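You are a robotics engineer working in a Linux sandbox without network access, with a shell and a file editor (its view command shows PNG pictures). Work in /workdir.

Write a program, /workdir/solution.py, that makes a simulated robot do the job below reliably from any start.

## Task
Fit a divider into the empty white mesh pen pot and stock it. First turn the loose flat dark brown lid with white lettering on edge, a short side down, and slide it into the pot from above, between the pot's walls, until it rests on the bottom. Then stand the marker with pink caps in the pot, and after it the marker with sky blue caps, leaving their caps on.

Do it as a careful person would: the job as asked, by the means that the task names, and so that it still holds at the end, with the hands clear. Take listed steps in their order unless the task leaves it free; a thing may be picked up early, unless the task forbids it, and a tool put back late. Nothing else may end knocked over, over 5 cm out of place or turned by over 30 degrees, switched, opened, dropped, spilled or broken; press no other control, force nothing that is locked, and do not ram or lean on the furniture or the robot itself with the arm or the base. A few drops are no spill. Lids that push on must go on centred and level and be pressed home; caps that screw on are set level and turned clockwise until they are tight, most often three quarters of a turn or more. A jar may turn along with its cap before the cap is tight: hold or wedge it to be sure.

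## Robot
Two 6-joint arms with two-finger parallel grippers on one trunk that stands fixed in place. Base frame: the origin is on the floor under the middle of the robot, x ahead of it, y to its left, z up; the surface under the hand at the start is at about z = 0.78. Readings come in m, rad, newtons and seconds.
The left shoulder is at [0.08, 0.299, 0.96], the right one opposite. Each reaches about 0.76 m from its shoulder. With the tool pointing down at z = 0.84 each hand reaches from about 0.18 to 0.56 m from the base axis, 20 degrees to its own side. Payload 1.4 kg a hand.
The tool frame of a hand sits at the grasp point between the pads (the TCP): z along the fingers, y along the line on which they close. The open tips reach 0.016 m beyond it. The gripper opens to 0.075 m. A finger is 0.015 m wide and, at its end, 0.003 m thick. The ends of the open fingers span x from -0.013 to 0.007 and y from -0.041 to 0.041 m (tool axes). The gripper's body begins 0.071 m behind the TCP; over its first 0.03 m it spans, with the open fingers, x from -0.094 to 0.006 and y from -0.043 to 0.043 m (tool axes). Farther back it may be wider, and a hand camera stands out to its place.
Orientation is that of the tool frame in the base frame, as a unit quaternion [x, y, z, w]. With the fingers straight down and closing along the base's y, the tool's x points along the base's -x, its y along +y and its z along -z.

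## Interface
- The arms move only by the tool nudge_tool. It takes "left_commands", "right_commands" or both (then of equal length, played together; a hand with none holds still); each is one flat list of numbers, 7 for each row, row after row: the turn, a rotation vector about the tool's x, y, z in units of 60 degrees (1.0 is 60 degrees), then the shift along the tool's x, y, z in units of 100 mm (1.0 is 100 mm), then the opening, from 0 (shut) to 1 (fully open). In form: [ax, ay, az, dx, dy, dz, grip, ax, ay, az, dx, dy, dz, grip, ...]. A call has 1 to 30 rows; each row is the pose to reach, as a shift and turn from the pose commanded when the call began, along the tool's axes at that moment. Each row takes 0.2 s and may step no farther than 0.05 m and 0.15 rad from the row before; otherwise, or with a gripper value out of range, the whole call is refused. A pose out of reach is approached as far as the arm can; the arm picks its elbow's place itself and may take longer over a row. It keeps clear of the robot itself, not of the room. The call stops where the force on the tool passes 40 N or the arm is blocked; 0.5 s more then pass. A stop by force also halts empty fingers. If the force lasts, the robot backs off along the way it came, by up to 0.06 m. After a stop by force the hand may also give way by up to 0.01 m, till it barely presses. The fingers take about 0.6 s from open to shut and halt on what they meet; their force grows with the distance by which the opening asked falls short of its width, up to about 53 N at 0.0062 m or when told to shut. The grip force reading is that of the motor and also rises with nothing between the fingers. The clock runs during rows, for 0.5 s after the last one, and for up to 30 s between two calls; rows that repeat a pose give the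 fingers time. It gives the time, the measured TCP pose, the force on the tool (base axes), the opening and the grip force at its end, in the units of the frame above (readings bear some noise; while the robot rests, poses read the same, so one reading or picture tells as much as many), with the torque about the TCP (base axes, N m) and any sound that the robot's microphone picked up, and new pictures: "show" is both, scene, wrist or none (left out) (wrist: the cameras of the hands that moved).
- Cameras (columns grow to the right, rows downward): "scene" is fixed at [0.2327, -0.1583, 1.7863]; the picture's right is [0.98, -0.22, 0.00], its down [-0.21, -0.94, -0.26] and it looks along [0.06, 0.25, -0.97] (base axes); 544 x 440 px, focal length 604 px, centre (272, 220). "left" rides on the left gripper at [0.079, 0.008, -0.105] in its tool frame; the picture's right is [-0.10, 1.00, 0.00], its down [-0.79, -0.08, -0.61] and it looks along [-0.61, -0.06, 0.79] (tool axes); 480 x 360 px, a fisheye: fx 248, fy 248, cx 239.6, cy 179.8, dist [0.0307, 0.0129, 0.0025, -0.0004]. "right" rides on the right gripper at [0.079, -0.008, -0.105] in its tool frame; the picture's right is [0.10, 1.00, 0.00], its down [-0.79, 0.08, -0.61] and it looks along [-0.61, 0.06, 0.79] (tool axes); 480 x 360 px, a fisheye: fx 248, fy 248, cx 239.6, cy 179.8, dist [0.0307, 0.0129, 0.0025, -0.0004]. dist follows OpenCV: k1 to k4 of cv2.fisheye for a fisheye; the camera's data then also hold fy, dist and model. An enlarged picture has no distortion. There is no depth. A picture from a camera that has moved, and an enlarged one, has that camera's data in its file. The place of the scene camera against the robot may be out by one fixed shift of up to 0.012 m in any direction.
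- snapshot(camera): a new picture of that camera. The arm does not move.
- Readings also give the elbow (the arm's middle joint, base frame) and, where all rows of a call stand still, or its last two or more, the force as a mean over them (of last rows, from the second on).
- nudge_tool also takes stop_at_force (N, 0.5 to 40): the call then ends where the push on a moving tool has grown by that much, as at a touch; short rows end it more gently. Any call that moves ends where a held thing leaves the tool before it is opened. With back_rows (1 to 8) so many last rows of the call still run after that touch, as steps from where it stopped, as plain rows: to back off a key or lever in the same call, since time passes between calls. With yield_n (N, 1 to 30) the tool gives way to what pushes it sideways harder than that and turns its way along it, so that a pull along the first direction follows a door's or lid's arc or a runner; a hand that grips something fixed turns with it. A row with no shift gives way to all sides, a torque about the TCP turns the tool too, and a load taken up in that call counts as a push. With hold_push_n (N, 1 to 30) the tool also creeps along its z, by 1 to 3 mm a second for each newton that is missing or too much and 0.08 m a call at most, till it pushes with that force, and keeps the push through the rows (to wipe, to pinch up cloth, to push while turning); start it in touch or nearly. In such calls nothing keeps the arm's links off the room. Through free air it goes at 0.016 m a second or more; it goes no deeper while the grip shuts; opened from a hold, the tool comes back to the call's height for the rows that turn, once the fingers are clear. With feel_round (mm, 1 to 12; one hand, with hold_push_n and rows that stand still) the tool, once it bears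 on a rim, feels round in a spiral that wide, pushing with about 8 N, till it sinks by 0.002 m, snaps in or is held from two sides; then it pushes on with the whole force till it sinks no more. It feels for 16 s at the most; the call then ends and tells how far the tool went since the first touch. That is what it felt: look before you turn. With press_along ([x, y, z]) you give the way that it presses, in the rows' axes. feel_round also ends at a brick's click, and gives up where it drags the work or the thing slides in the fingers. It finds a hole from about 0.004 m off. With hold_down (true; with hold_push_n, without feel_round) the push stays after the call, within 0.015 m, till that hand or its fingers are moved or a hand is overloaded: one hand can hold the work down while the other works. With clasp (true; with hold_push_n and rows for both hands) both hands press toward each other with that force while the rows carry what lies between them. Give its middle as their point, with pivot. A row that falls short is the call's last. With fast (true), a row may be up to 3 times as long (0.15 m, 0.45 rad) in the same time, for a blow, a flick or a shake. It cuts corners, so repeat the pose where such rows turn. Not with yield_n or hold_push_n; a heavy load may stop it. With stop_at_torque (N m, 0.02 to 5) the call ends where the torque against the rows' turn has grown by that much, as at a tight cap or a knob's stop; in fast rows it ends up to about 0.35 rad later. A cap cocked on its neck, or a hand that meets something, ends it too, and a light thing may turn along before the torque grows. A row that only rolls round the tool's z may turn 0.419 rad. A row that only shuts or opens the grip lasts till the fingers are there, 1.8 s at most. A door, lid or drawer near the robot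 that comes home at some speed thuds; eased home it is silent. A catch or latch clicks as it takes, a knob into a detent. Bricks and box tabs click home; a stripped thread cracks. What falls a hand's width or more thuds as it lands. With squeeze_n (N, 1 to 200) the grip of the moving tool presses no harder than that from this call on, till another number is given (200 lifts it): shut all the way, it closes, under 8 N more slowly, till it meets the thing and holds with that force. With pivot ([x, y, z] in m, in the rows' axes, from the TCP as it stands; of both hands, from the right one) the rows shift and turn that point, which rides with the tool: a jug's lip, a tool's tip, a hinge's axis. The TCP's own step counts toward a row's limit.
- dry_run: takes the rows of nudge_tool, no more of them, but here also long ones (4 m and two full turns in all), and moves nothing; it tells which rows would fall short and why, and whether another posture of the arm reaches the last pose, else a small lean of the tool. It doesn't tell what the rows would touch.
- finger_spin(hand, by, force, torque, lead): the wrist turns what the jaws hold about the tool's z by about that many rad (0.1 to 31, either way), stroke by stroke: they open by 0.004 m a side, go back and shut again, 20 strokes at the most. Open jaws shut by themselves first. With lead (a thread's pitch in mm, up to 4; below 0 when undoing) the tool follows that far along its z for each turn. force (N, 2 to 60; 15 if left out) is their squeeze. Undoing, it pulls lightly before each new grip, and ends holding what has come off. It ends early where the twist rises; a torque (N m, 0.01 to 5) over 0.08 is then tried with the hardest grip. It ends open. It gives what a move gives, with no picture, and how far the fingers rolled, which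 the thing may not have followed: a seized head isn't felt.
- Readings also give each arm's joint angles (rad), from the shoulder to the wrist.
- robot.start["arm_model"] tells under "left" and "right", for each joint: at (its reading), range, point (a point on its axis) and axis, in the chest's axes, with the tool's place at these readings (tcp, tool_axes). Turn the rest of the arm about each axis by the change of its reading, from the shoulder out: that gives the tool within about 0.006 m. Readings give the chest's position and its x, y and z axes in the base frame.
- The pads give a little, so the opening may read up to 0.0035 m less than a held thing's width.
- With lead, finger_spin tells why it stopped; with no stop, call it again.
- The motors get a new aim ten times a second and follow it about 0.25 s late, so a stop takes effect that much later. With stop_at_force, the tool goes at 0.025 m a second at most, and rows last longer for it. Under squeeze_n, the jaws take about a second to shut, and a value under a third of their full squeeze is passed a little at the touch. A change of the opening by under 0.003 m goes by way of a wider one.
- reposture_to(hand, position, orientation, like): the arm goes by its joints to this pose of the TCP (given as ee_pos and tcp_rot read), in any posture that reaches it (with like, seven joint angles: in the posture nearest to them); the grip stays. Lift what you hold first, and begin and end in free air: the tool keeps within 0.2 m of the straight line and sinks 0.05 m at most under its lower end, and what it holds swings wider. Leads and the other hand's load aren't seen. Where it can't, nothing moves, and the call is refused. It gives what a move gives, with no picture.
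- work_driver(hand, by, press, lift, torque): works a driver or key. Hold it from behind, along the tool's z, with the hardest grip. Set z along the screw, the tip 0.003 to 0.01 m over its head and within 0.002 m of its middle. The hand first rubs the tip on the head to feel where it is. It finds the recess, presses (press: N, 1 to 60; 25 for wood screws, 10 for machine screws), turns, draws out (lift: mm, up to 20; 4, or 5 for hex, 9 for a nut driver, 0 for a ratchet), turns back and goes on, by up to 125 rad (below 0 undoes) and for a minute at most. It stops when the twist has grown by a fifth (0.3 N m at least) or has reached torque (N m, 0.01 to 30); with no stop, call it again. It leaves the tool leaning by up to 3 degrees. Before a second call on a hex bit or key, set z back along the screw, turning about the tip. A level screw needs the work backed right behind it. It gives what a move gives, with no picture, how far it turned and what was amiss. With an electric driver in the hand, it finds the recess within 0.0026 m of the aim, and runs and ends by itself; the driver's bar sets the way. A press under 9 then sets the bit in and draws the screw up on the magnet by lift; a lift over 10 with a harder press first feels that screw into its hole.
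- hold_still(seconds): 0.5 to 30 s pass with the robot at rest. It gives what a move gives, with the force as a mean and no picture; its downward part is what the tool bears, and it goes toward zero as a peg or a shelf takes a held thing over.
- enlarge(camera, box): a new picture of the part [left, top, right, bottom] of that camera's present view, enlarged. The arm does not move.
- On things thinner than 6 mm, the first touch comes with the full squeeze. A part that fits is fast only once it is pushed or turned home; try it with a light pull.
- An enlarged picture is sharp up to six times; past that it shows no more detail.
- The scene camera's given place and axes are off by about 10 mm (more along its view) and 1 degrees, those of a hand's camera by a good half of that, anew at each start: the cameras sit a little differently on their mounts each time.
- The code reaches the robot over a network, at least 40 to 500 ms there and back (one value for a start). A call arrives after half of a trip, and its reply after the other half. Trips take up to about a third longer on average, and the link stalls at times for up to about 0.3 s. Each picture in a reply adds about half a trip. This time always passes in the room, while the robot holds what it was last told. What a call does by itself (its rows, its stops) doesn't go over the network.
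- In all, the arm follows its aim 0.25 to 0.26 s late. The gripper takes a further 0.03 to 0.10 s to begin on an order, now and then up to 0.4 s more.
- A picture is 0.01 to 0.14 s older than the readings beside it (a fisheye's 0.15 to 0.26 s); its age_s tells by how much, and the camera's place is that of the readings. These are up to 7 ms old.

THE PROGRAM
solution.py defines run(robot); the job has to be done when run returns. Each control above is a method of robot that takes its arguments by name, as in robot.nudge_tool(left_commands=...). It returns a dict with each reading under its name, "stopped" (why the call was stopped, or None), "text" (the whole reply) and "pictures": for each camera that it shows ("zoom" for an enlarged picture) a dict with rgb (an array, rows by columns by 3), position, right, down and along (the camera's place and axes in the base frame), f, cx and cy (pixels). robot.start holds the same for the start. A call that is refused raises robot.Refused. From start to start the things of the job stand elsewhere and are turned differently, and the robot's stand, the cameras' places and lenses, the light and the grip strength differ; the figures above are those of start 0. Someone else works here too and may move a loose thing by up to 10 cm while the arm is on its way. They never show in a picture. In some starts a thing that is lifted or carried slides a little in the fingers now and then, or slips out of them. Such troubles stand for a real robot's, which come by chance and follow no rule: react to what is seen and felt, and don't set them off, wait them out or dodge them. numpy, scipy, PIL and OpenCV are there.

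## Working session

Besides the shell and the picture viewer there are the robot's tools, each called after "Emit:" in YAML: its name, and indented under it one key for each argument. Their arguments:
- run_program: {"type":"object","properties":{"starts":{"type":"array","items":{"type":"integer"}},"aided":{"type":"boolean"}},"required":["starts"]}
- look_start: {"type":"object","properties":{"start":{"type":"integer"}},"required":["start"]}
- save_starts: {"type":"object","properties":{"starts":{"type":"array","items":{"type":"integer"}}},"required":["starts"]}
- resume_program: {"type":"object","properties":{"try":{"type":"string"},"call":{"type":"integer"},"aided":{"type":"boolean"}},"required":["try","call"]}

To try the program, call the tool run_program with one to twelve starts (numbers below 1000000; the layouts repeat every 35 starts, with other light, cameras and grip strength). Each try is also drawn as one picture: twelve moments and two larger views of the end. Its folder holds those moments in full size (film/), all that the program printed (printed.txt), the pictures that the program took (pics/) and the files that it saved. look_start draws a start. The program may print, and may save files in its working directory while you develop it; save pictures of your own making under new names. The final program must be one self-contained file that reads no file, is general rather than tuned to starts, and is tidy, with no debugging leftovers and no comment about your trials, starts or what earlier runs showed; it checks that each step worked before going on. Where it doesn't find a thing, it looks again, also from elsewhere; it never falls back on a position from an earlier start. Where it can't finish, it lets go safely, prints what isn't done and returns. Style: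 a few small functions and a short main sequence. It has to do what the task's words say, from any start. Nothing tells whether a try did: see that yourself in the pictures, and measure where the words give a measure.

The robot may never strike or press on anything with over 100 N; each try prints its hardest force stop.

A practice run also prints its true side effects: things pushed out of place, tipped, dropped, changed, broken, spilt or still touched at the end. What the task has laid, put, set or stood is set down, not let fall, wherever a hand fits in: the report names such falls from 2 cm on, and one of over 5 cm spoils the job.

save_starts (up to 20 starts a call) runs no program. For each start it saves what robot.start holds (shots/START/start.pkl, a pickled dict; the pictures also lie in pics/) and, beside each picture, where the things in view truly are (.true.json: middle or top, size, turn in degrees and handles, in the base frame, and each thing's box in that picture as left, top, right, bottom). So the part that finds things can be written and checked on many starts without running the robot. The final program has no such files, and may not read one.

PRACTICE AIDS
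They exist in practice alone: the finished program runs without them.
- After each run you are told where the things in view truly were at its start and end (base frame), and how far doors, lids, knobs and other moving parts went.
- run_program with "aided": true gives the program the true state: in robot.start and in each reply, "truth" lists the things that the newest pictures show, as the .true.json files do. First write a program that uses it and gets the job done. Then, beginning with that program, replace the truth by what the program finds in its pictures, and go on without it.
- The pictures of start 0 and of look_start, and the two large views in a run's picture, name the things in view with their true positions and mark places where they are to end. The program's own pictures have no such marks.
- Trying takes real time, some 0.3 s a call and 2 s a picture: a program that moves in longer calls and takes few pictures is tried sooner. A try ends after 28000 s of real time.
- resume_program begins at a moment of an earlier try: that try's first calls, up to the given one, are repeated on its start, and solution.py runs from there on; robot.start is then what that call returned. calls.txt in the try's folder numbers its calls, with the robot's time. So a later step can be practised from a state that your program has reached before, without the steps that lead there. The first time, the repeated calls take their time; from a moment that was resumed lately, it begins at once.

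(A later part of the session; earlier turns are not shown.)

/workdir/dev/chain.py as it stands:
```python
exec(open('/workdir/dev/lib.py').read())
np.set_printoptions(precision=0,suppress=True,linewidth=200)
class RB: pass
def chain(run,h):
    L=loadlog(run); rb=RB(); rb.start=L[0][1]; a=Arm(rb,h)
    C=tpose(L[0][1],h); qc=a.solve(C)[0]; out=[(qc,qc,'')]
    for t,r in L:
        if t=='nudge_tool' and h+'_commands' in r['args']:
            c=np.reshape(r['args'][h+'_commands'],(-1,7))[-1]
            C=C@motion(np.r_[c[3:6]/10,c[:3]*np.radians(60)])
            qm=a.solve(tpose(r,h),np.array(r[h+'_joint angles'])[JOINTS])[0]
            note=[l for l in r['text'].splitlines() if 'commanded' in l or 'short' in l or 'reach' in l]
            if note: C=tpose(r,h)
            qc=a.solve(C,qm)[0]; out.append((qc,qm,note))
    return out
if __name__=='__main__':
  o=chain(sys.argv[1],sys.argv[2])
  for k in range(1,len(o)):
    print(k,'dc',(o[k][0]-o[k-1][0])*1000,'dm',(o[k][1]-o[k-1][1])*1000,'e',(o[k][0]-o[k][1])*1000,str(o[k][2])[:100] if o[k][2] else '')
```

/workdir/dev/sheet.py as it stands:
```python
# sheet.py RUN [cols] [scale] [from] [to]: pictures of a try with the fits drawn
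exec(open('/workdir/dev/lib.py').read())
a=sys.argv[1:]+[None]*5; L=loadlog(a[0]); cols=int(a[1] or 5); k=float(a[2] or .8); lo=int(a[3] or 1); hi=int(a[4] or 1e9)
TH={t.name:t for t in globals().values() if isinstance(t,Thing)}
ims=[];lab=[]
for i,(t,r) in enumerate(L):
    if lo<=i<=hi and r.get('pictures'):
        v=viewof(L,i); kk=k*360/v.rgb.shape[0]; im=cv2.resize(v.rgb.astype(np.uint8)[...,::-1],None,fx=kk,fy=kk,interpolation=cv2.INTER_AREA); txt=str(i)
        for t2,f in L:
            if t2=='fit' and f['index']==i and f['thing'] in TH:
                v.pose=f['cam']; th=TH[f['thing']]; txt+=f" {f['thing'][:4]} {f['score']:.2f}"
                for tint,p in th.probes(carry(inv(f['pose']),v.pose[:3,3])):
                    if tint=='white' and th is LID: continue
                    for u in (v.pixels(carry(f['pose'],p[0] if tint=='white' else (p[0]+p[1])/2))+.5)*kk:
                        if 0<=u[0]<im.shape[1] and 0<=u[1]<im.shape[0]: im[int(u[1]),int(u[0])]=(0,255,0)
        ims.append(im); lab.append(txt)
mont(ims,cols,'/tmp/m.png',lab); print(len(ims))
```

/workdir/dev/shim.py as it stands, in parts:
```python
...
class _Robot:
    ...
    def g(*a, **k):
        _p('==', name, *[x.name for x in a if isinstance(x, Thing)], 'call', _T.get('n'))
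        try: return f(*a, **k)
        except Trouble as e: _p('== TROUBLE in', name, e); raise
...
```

```bash
cd /workdir; cat > dev/dbg.sh <<'E'
#!/bin/sh
# dbg.sh RUN 'from-regex' 'to-regex'
sed -n "/$2/,/$3/p" /workdir/runs/$1/dbg.txt | sed 's/ \+/ /g; s/\[ /[/g; s/-0\. /0 /g; s/ 0\. / 0 /g; s/ 0\. / 0 /g; s/brown ink pad //; s/ marker//; s/ F \[.*//; s/ True corr/ c/' | grep -v "TRUE.*\(pink\|blue\).*tilt 90" | cut -c1-130
E
chmod +x dev/dbg.sh; grep -n "==\|!!" runs/011_start9/dbg.txt | cut -c1-140; dev/dbg.sh 011_start9 "== pick_up lid" "== inspect" | head -24
```

```text
6:== fetch lid call 14
8:== pick_up lid call 16
24:   !! 30 stopped in row 6 (right hand): the held thing left the tool; the commanded pose is now the measured one []
26:== TROUBLE in pick_up the right arm was stopped: stopped in row 6 (right hand): the held thing left the tool; the commanded pose is now t
27:== TROUBLE in fetch the right arm was stopped: stopped in row 6 (right hand): the held thing left the tool; the commanded pose is now the
29:== inspect call 33
38:== fetch lid call 40
40:== pick_up lid call 42
49:   !! 53 stopped in row 3 (right hand): the force on the tool passed its limit at 40 N (the readings are from after the stop); the comman
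51:== TROUBLE in pick_up the right arm was stopped: stopped in row 3 (right hand): the force on the tool passed its limit at 40 N (the readi
52:== TROUBLE in fetch the right arm was stopped: stopped in row 3 (right hand): the force on the tool passed its limit at 40 N (the reading
54:== inspect call 56
64:== fetch lid call 63
66:== pick_up lid call 65
82:== put_in call 82
83:   !! 83 stopped in row 9 (right hand): the held thing left the tool; the commanded pose is now the measured one []
85:== TROUBLE in put_in the right arm was stopped: stopped in row 9 (right hand): the held thing left the tool; the commanded pose is now th
87:== inspect call 86
97:== fetch lid call 93
99:== pick_up lid call 95
115:== put_in call 110
120:== TROUBLE in put_in the pot is not where it was
122:== put_in call 118
149:== TROUBLE in put_in the lid did not go into the pot
151:== put_in call 144
179:== inspect call 165
189:== fetch pink marker call 172
191:== pick_up pink marker call 174
208:== put_in call 188
242:== inspect call 206
== pick_up lid call 16
 look #26 call 20 right c [17.8 -16.6 2.1] [1.9 -0.4 2.9] tcp [482.3 -222.2 901.9] gap 0.0751
 TRUE lid [0.45, -0.15, 0.786] yaw -90.0 tilt 0 [0.78, 0.791]
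 TRUE pen pot [0.47, -0.017, 0.829] yaw 1.0 tilt 0 [0.78, 0.878]
 fit lid 0.82 moved [0. 0.2 0 0 0 -0.1] at [464.9 -163.1 785.7]
 move right t=52.7 calls 1 left [0.3 -0.7 -1.5] [-0.1 -0.2 0.2]
 look #30 call 22 right c [-0.8 -1.3 -0.7] [0.3 0.1 0.2] tcp [464.3 -207. 841.2] gap 0.0751
 fit lid 0.84 moved [0 0 0 0 0 0.] at [464.9 -163.1 785.7]
 move right t=56.8 calls 1 left [0.5 0.2 0 ] [-0.1 0 0 ]
 look #34 call 24 right c [0 0 0.5] [-0.1 0 0 ] tcp [465.2 -205. 815.8] gap 0.0751
 fit lid 0.86 moved [0. 0.1 0 0 0 0 ] at [465. -163.1 785.7]
 move right t=62.8 calls 3 left [0.7 -0.3 2.7] [0. 0.1 0.1]
 look #40 call 28 right c [0 0.6 0.3] [0 0.1 0 ] tcp [465.5 -204.9 800.3] gap 0.0751
 fit lid 0.87 moved [0 0 0 0 0 -0.1] at [464.9 -163.1 785.8]
 !! 30 stopped in row 6 (right hand): the held thing left the tool; the commanded pose is now the measured one []
 move right t=69.3 calls 1 left [-0.9 -0.4 -1.8] [0.3 0 0.2]
== TROUBLE in pick_up the right arm was stopped: stopped in row 6 (right hand): the held thing left the tool; the commanded pose i
== TROUBLE in fetch the right arm was stopped: stopped in row 6 (right hand): the held thing left the tool; the commanded pose is 
 move right t=72.0 calls 1 left [-2.5 -0.3 -2.6] [0.3 0 0.2]
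== inspect call 33
== pick_up lid call 42
 look #67 call 46 right c [4.3 4. 4.5] [1.1 -3.1 1.2] tcp [466.2 -200.2 902.5] gap 0.0749
 fit lid 0.81 moved [-0.1 0.3 0 0 0 -0.1] at [465. -163.2 785.7]
 move right t=137.3 calls 1 left [-0.1 0.3 -1.9] [0.2 -0.4 0.3]
```

View /workdir/runs/011_start9/film.png

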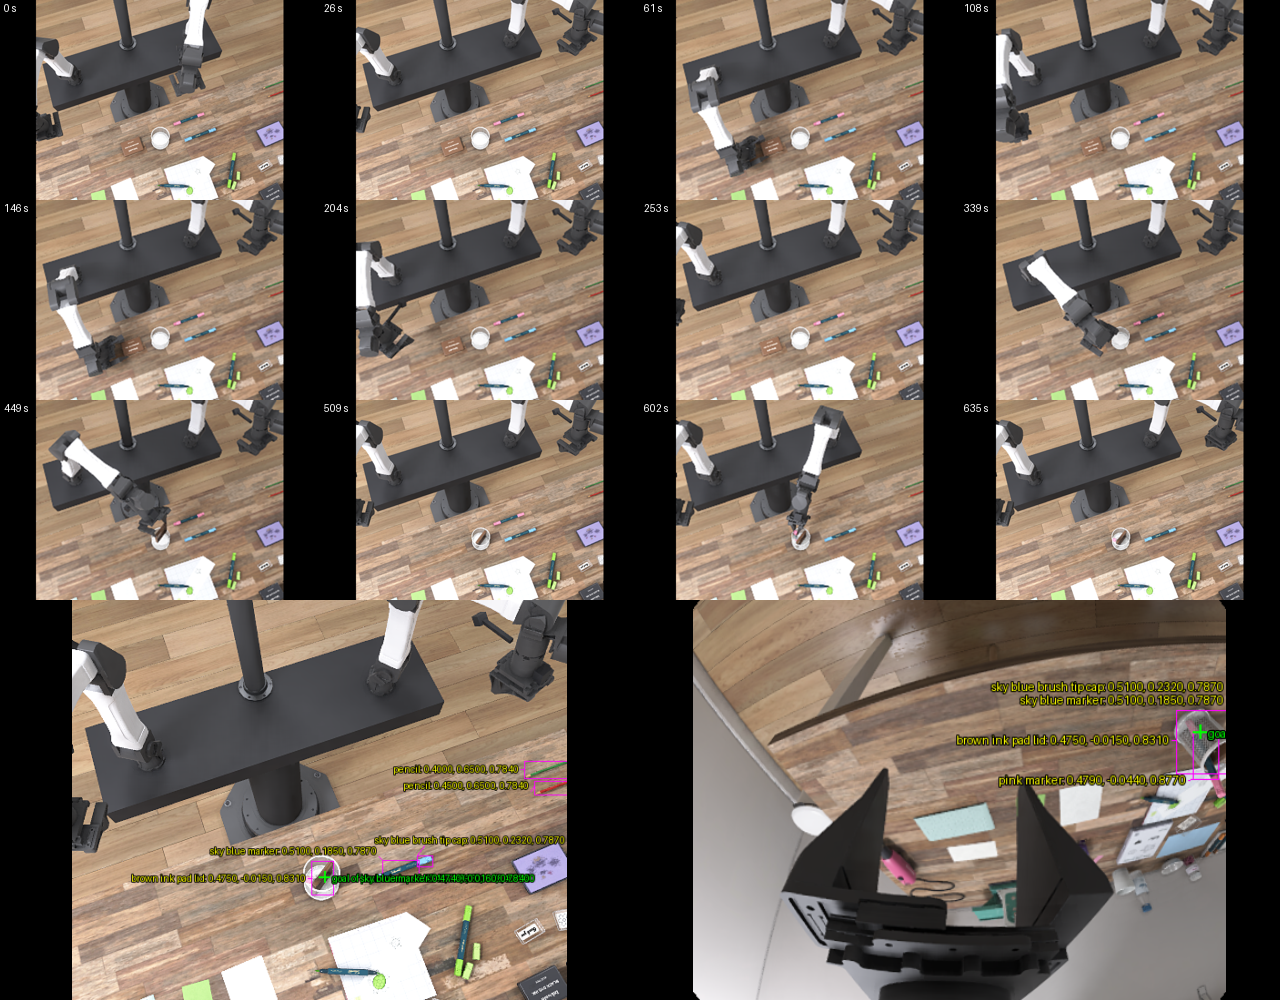

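```bash
cd /workdir; f=runs/011_start9/dbg.txt; c(){ sed 's/ \+/ /g; s/\[ /[/g; s/-0\. /0 /g; s/ 0\. / 0 /g; s/ 0\. / 0 /g; s/brown ink pad //; s/ marker//; s/ True corr/ c/' | grep -v "TRUE.*\(pink\|blue\).*tilt 90" | cut -c1-130; }; sed -n '46,50p;74,84p;115,149p' $f | c; echo; sed -n '18,27p' runs/011_start6/dbg.txt | c; python dev/chain.py 011_start9 right 2>&1 | sed -n '17,26p' | sed 's/\. / /g; s/\.\]/]/g; s/ \+/ /g'
```

```text
 move right t=142.3 calls 2 left [0.9 0.4 -0.4] [0.2 0 0 ] F [-5.0, 2.0, 1.6]
 look #76 call 51 right c [0.1 -0.4 -0.2] [-0.1 0.1 0 ] tcp [465.2 -205.3 814.8] gap 0.0749
 fit lid 0.85 moved [0.1 0 0 0 0 0 ] at [464.9 -163.3 785.7]
 !! 53 stopped in row 3 (right hand): the force on the tool passed its limit at 40 N (the readings are from after the stop); the c
 move right t=147.1 calls 2 left [-1.8 1.8 3.4] [0.2 1.5 0.3] F [-1.1, 0.1, 0.0]
 fit lid 0.86 moved [0. 0 0 0 0 -0.] at [463.8 -160.5 785.7]
 move right t=227.8 calls 3 left [-0.1 1.8 2.1] [0.1 0.4 0 ] F [1.2, -0.9, 3.7]
 look #119 call 79 right c [0.7 -1.9 0.9] [-0.2 0.2 0.2] tcp [463.7 -202.5 800.3] gap 0.0749
 fit lid 0.87 moved [0. -0.1 0 0 0 0.1] at [463.7 -160.5 785.7]
 move right t=233.8 calls 1 left [-1.6 0.3 -4. ] [0.5 0.1 0.3] F [-0.4, -0.4, -1.9]
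 look #124 call 82 right c [-0.1 0.3 -1.3] [0. -0.1 0 ] tcp [461.5 -202. 819.8] gap 0.0674
 TRUE lid [0.447, -0.147, 0.805] yaw -91.0 tilt 0 [0.799, 0.811]
 fit lid 0.87 moved [0.1 0.2 0.2 -0.1 -0.6 0.1] at [462.1 -159.9 805.7]
== put_in call 82
 !! 83 stopped in row 9 (right hand): the held thing left the tool; the commanded pose is now the measured one []
 move right t=238.2 calls 1 left [-0.2 -0.3 -22.2] [-0.1 0 -0.1] F [-3.8, -0.2, 0.4]
== put_in call 110
 move right t=326.5 calls 1 left [0.5 -0.3 -1. ] [0 0 0.] F [1.7, -0.7, -2.7]
 look #175 call 114 right c [-5.4 -1.2 -3.6] [-1.7 2.7 -1. ] tcp [493.8 -128.9 1001.2] gap 0.0677
 TRUE lid [0.47, -0.121, 0.957] yaw 32.0 tilt 58 [0.914, 1.001]
 fit pot 0.13 moved [-0.1 -1. 0 0 0 0 ] at [484.5 -30.8 878. ]
== TROUBLE in put_in the pot is not where it was
 fit pot 0.44 moved [0.6 0.1 0 0 0 2.4] at [484.6 -29.9 878. ]
== put_in call 118
 look #185 call 121 right c [-0.1 0.2 -0.4] [0.1 0.1 -0.2] tcp [498.3 -126.4 1003.7] gap 0.0677
 TRUE lid [0.479, -0.117, 0.958] yaw 32.0 tilt 64 [0.913, 1.003]
 fit pot 0.18 moved [-0.2 -0.9 0 0 0 0 ] at [484.4 -30.8 878. ]
 look #190 call 124 right c [2.3 -0.6 -8.9] [0. -0.1 -0.6] tcp [474. -38.9 995.7] gap 0.0677
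 TRUE lid [0.474, -0.018, 0.954] yaw -157.0 tilt 94 [0.907, 1.002]
 fit lid 0.88 moved [-0.1 0.1 -3.7 -0.2 -3.9 0 ] at [488.4 -29.9 953.1]
 move right t=384.6 calls 3 left [-0.1 0.6 -0.1] [-0.1 0 0.1] F [0.8, 0.5, 0.3]
 look #196 call 128 right c [-0.5 -0.3 0.5] [0.2 0 0 ] tcp [471.8 -38.3 981. ] gap 0.0677
 TRUE lid [0.47, -0.019, 0.939] yaw 175.0 tilt 90 [0.892, 0.986]
 fit lid 0.89 moved [0. 0 -0.2 -0.1 -1.1 -0.1] at [484. -30.4 937.5]
 fit pot 0.10 moved [-0.1 1.1 -0.8 0 0 0 ] at [484.3 -29.7 877.2]
 move right t=392.7 calls 3 left [5.9 3.8 13.9] [0.1 -2.9 -0.1] F [-3.0, -2.8, 2.6]
 look #203 call 132 right c [0.2 0.2 1.6] [0.1 -0.2 -0.2] tcp [479.1 -34.2 966.3] gap 0.0677
 TRUE lid [0.478, -0.014, 0.924] yaw -163.0 tilt 92 [0.877, 0.972]
 TRUE pen pot [0.473, -0.017, 0.829] yaw 5.0 tilt 1 [0.78, 0.879]
 fit lid 0.88 moved [0.1 0 0.2 -0.1 -0.4 0 ] at [492.5 -25.9 923.3]
 move right t=400.9 calls 3 left [8. 4.4 15.9] [0.4 -3.6 -0.1] F [2.0, 1.2, 5.5]
 look #209 call 136 right c [-0.2 0.2 -0.2] [-0.1 0.1 0 ] tcp [481.2 -33.3 966.5] gap 0.0677
 TRUE lid [0.48, -0.013, 0.925] yaw -161.0 tilt 92 [0.877, 0.972]
 TRUE pen pot [0.473, -0.017, 0.829] yaw 5.0 tilt 0 [0.78, 0.879]
 fit lid 0.88 moved [0. 0 0.1 0 -0.2 0 ] at [494.4 -24.9 923.6]
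 move right t=408.9 calls 3 left [9.1 4.3 15.8] [0.3 -3.6 0 ] F [-1.3, 0.3, 3.7]
 look #215 call 140 right c [-0.5 0.6 -0.1] [0 0 -0.] tcp [482.1 -32.9 966.5] gap 0.0677
 TRUE lid [0.481, -0.013, 0.925] yaw -161.0 tilt 92 [0.877, 0.972]
 fit lid 0.88 moved [0. 0 0.2 -0.1 0 0 ] at [495.2 -24.6 923.6]
 fit pot 0.17 moved [1.8 -1. 1.6 0 0 0 ] at [486.2 -31.7 879.6]
== TROUBLE in put_in the lid did not go into the pot

 move right t=58.5 calls 2 left [-0.1 -0.1 0.3] [0.1 0 0 ] F [0.9, -1.7, -1.0]
 look #35 call 25 right c [-0.2 0.3 -0.9] [0.1 0.1 0.1] tcp [391.4 -213.1 814.9] gap 0.0751
 fit lid 0.88 moved [0. 0 0 0 0 0.1] at [392. -171.4 785.8]
 move right t=62.2 calls 1 left [-0.4 -0.4 1.3] [-0.3 0 0 ] F [-1.9, -0.9, 2.9]
 look #39 call 27 right c [0.3 0.7 0.7] [-0.1 0.1 -0.1] tcp [391.6 -213. 799.4] gap 0.0751
 fit lid 0.89 moved [0 0 0.1 0 0 0 ] at [392. -171.3 785.9]
 move right t=68.1 calls 1 left [-1.7 -0.4 -2.8] [0.4 -0.1 0.3] F [0.8, 0.1, -3.2]
 look #44 call 30 right c [-0.3 0.3 -0.6] [0.1 0.1 0 ] tcp [389.2 -213. 821. ] gap 0.0678
 TRUE lid [0.398, -0.15, 0.808] yaw -90.0 tilt 0 [0.801, 0.814]
 fit lid 0.90 moved [-0.2 -0.3 0.6 0 -0.6 0.2] at [389.6 -171.3 808. ]
17 dc [-842 -400 332 227 -42 -178] dm [-827 -388 323 225 -33 -166] e [-11 -8 7 1 -8 -12] 
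18 dc [-355 -158 134 90 -11 -71] dm [-361 -162 135 93 -19 -80] e [-4 -5 6 -2 1 -3] 
19 dc [ 0 -0 0 0 0 0] dm [ 0 -0 0 -0 0 0] e [-5 -4 6 -2 1 -3] 
20 dc [ 326 286 15 -268 -235 1017] dm [ 321 275 14 -262 -226 1008] e [ 1 7 6 -9 -8 6] 
21 dc [ 252 359 6 -208 -179 804] dm [ 257 350 24 -222 -185 813] e [ -3 16 -12 5 -2 -4] 
22 dc [ -31 97 155 -253 -60 -42] dm [ -29 101 136 -243 -51 -37] e [ -6 12 7 -5 -12 -10] 
23 dc [ 0 59 28 -89 7 2] dm [ -3 57 30 -86 -0 -4] e [-3 13 4 -8 -4 -3] 
24 dc [ 0 -0 -12 -3 -2 2] dm [ 0 7 -12 3 -2 -1] e [ -3 6 3 -15 -5 -1] 
25 dc [ 3 40 21 -55 8 4] dm [ -1 16 9 -39 -27 2] e [ 2 30 16 -31 30 1] 
26 dc [ -4 -12 1 12 -28 -0] dm [ -2 18 17 -18 2 0] e [0 0 0 0 0 0] ['stopped in row 3 (right hand): the force on the tool passed its limit at 40 N (the readings are fr
```

```bash
cd /workdir; c(){ sed 's/ \+/ /g; s/\[ /[/g; s/-0\. /0 /g; s/ 0\. / 0 /g; s/ 0\. / 0 /g; s/brown ink pad //; s/ marker//; s/ True corr/ c/; s/ gap.*//' | grep -v "TRUE.*\(pink\|blue\).*tilt 90" | cut -c1-110; }; sed -n '/== pick_up blue/,/lies out/p' runs/011_start8/dbg.txt | sed -n '/== put_in/,/== TROUBLE/p' | head -38 | grep -v "fit blue" | c; grep "TRUE pink\|TRUE brown" runs/011_start8/dbg.txt | tail -n 6 | c
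python - <<'E'
import glob,re
for f in sorted(glob.glob('/workdir/runs/01[01]_*/dbg.txt')):
    L=open(f).read().split('== pick_up ')[1:]; s=f.split('/')[-2]
    for b in L:
        z=re.findall(r'tcp \[.* ([\d.]+) *\] gap 0\.07[45]',b.split('== ')[0]); g=re.findall(r'gap (0\.0[16]\d*)',b)
        s+=f" | {b[:3]} {z[-1] if z else ''} {g[0] if g else ''} {'LEFT' if 'left the tool' in b else ''}"
    print(s)
E
python - <<'E'
import json
for t in json.load(open('/workdir/shots/1/pics/000_scene.true.json')) if True else []:
    if isinstance(t,dict) and ('pot' in t['name'] or 'brown ink pad lid' in t['name']): print(t)
E
python dev/sheet.py 011_start8 5 0.8 211 262
```

```text
== put_in call 120
 move left t=342.2 calls 1 left [-0.2 -0.2 -0.2] [-0.1 -0.1 0 ] F [-0.4, -0.1, -3.0]
 look #211 call 124 left c [4.6 8.6 -2. ] [0.6 1.9 1.1] tcp [315. 6.7 1004.6]
 TRUE sky blue [0.337, 0.018, 0.977] yaw -129.0 tilt 29 [0.923, 1.032]
 fit pot 0.37 moved [-2.3 -0.3 0 0 0 0 ] at [395.3 44.3 878. ]
 fit divider 0.40 moved [-3.9 -0.5 0 0 0 -49.5] at [391.4 43.7 878. ]
 fit divider 0.17 moved [-0.3 11.5 0 0 0 48.1] at [386.9 52. 878. ]
 fit divider 0.38 moved [-2.7 6.7 0 0 0 40.1] at [388.6 41.5 878. ]
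 fit divider 0.41 moved [1.5 17. 0 0 0 -6.3] at [382.4 33.1 878. ]
 look #219 call 126 left c [-1.7 -0.4 -4.8] [-0.1 0.2 0.1] tcp [370.5 23.6 1068. ]
 TRUE sky blue [0.405, 0.025, 1.042] yaw -128.0 tilt 3 [0.983, 1.102]
 move left t=371.0 calls 1 left [-1.1 1.5 0.6] [0.1 0.2 0 ] F [-0.9, 0.0, 1.9]
 look #224 call 128 left c [0 -0.8 0.2] [0. 0.1 0.1] tcp [373.1 24.5 1012. ]
 TRUE sky blue [0.409, 0.026, 0.986] yaw -128.0 tilt 3 [0.926, 1.045]
 fit pot 0.07 moved [0.1 -0.1 -0.3 0 0 0 ] at [395.4 44.2 877.7]
 move left t=379.5 calls 3 left [6.6 -5.8 15.8] [0.2 -3.5 -0.2] F [-0.9, -0.4, 5.3]
 look #232 call 132 left c [0.3 -0.4 0.9] [-0.1 -0.2 0 ] tcp [379.7 18.8 997.9]
 TRUE lid [0.42, 0.051, 0.832] yaw -132.0 tilt 95 [0.784, 0.88]
 TRUE pink [0.445, 0.036, 0.876] yaw -128.0 tilt 21 [0.818, 0.934]
 TRUE sky blue [0.417, 0.019, 0.972] yaw -128.0 tilt 1 [0.913, 1.031]
 TRUE pen pot [0.422, 0.053, 0.83] yaw -8.0 tilt 1 [0.78, 0.88]
 move left t=387.8 calls 3 left [7.3 -7.2 16.5] [0.3 -4. -0.1] F [-1.8, 0.9, 4.2]
 look #239 call 136 left c [0.2 0.3 0.1] [-0.1 -0.1 0 ] tcp [380.4 18.3 997.9]
 TRUE sky blue [0.418, 0.018, 0.972] yaw -128.0 tilt 1 [0.913, 1.031]
 move left t=396.3 calls 3 left [7.7 -6.3 16.8] [0.1 -4. -0.3] F [-0.9, 0.5, 3.1]
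 look #246 call 140 left c [0.2 0.1 0 ] [-0.1 -0.1 0 ] tcp [380.7 18.9 998. ]
 TRUE lid [0.42, 0.051, 0.831] yaw -139.0 tilt 95 [0.784, 0.879]
 TRUE pink [0.445, 0.037, 0.876] yaw -127.0 tilt 20 [0.817, 0.934]
 TRUE sky blue [0.418, 0.019, 0.972] yaw -128.0 tilt 1 [0.913, 1.031]
 TRUE pen pot [0.421, 0.053, 0.829] yaw -6.0 tilt 0 [0.78, 0.878]
 TRUE pink [0.445, 0.036, 0.876] yaw -128.0 tilt 21 [0.818, 0.934]
 TRUE lid [0.42, 0.051, 0.831] yaw -139.0 tilt 95 [0.784, 0.879]
 TRUE pink [0.445, 0.037, 0.876] yaw -127.0 tilt 20 [0.817, 0.934]
 TRUE pink [0.445, 0.037, 0.875] yaw -129.0 tilt 20 [0.817, 0.934]
 TRUE lid [0.419, 0.052, 0.831] yaw -144.0 tilt 95 [0.784, 0.879]
 TRUE pink [0.441, 0.039, 0.869] yaw -145.0 tilt 30 [0.815, 0.924]
010_start1 | lid 798.5 0.0674  | pin 797.3 0.0134  | blu 797.4 0.013 
010_start2 | lid 799. 0.0676  | pin 797.7 0.0134  | blu 797.8 0.0132 
011_start10 | lid 799.4 0.0679  | pin 798.7 0.0131  | blu 798.8 0.0133 
011_start11 | lid 798.5 0.0675  | pin 797.4 0.0134  | blu 797.5 0.0132 
011_start12 | lid 799.4 0.0681  | pin 797.7 0.0133  | blu 797.9 0.0132 
011_start3 | lid 798.6 0.0677  | pin 798.3 0.0132  | blu 798.5 0.0131 
011_start4 | lid 798.3 0.0675 
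011_start5 | lid 799. 0.0677  | pin 797.4 0.0135  | blu 797.9 0.0133 
011_start6 | lid 799.4 0.0678 LEFT | lid 799.3 0.0678  | pin 798. 0.0133  | blu 798. 0.0133 
011_start7 | lid 799.8 0.0675  | pin 798.7 0.0131  | blu 798.8 0.0137 
011_start8 | lid 800.6 0.0674  | pin 798.3 0.0133  | blu 797.8 0.0131 LEFT
011_start9 | lid 800.3  LEFT | lid 814.8   | lid 800.3 0.0674 LEFT | lid 800.3 0.0677  | pin 798.2 0.0132 
9
```

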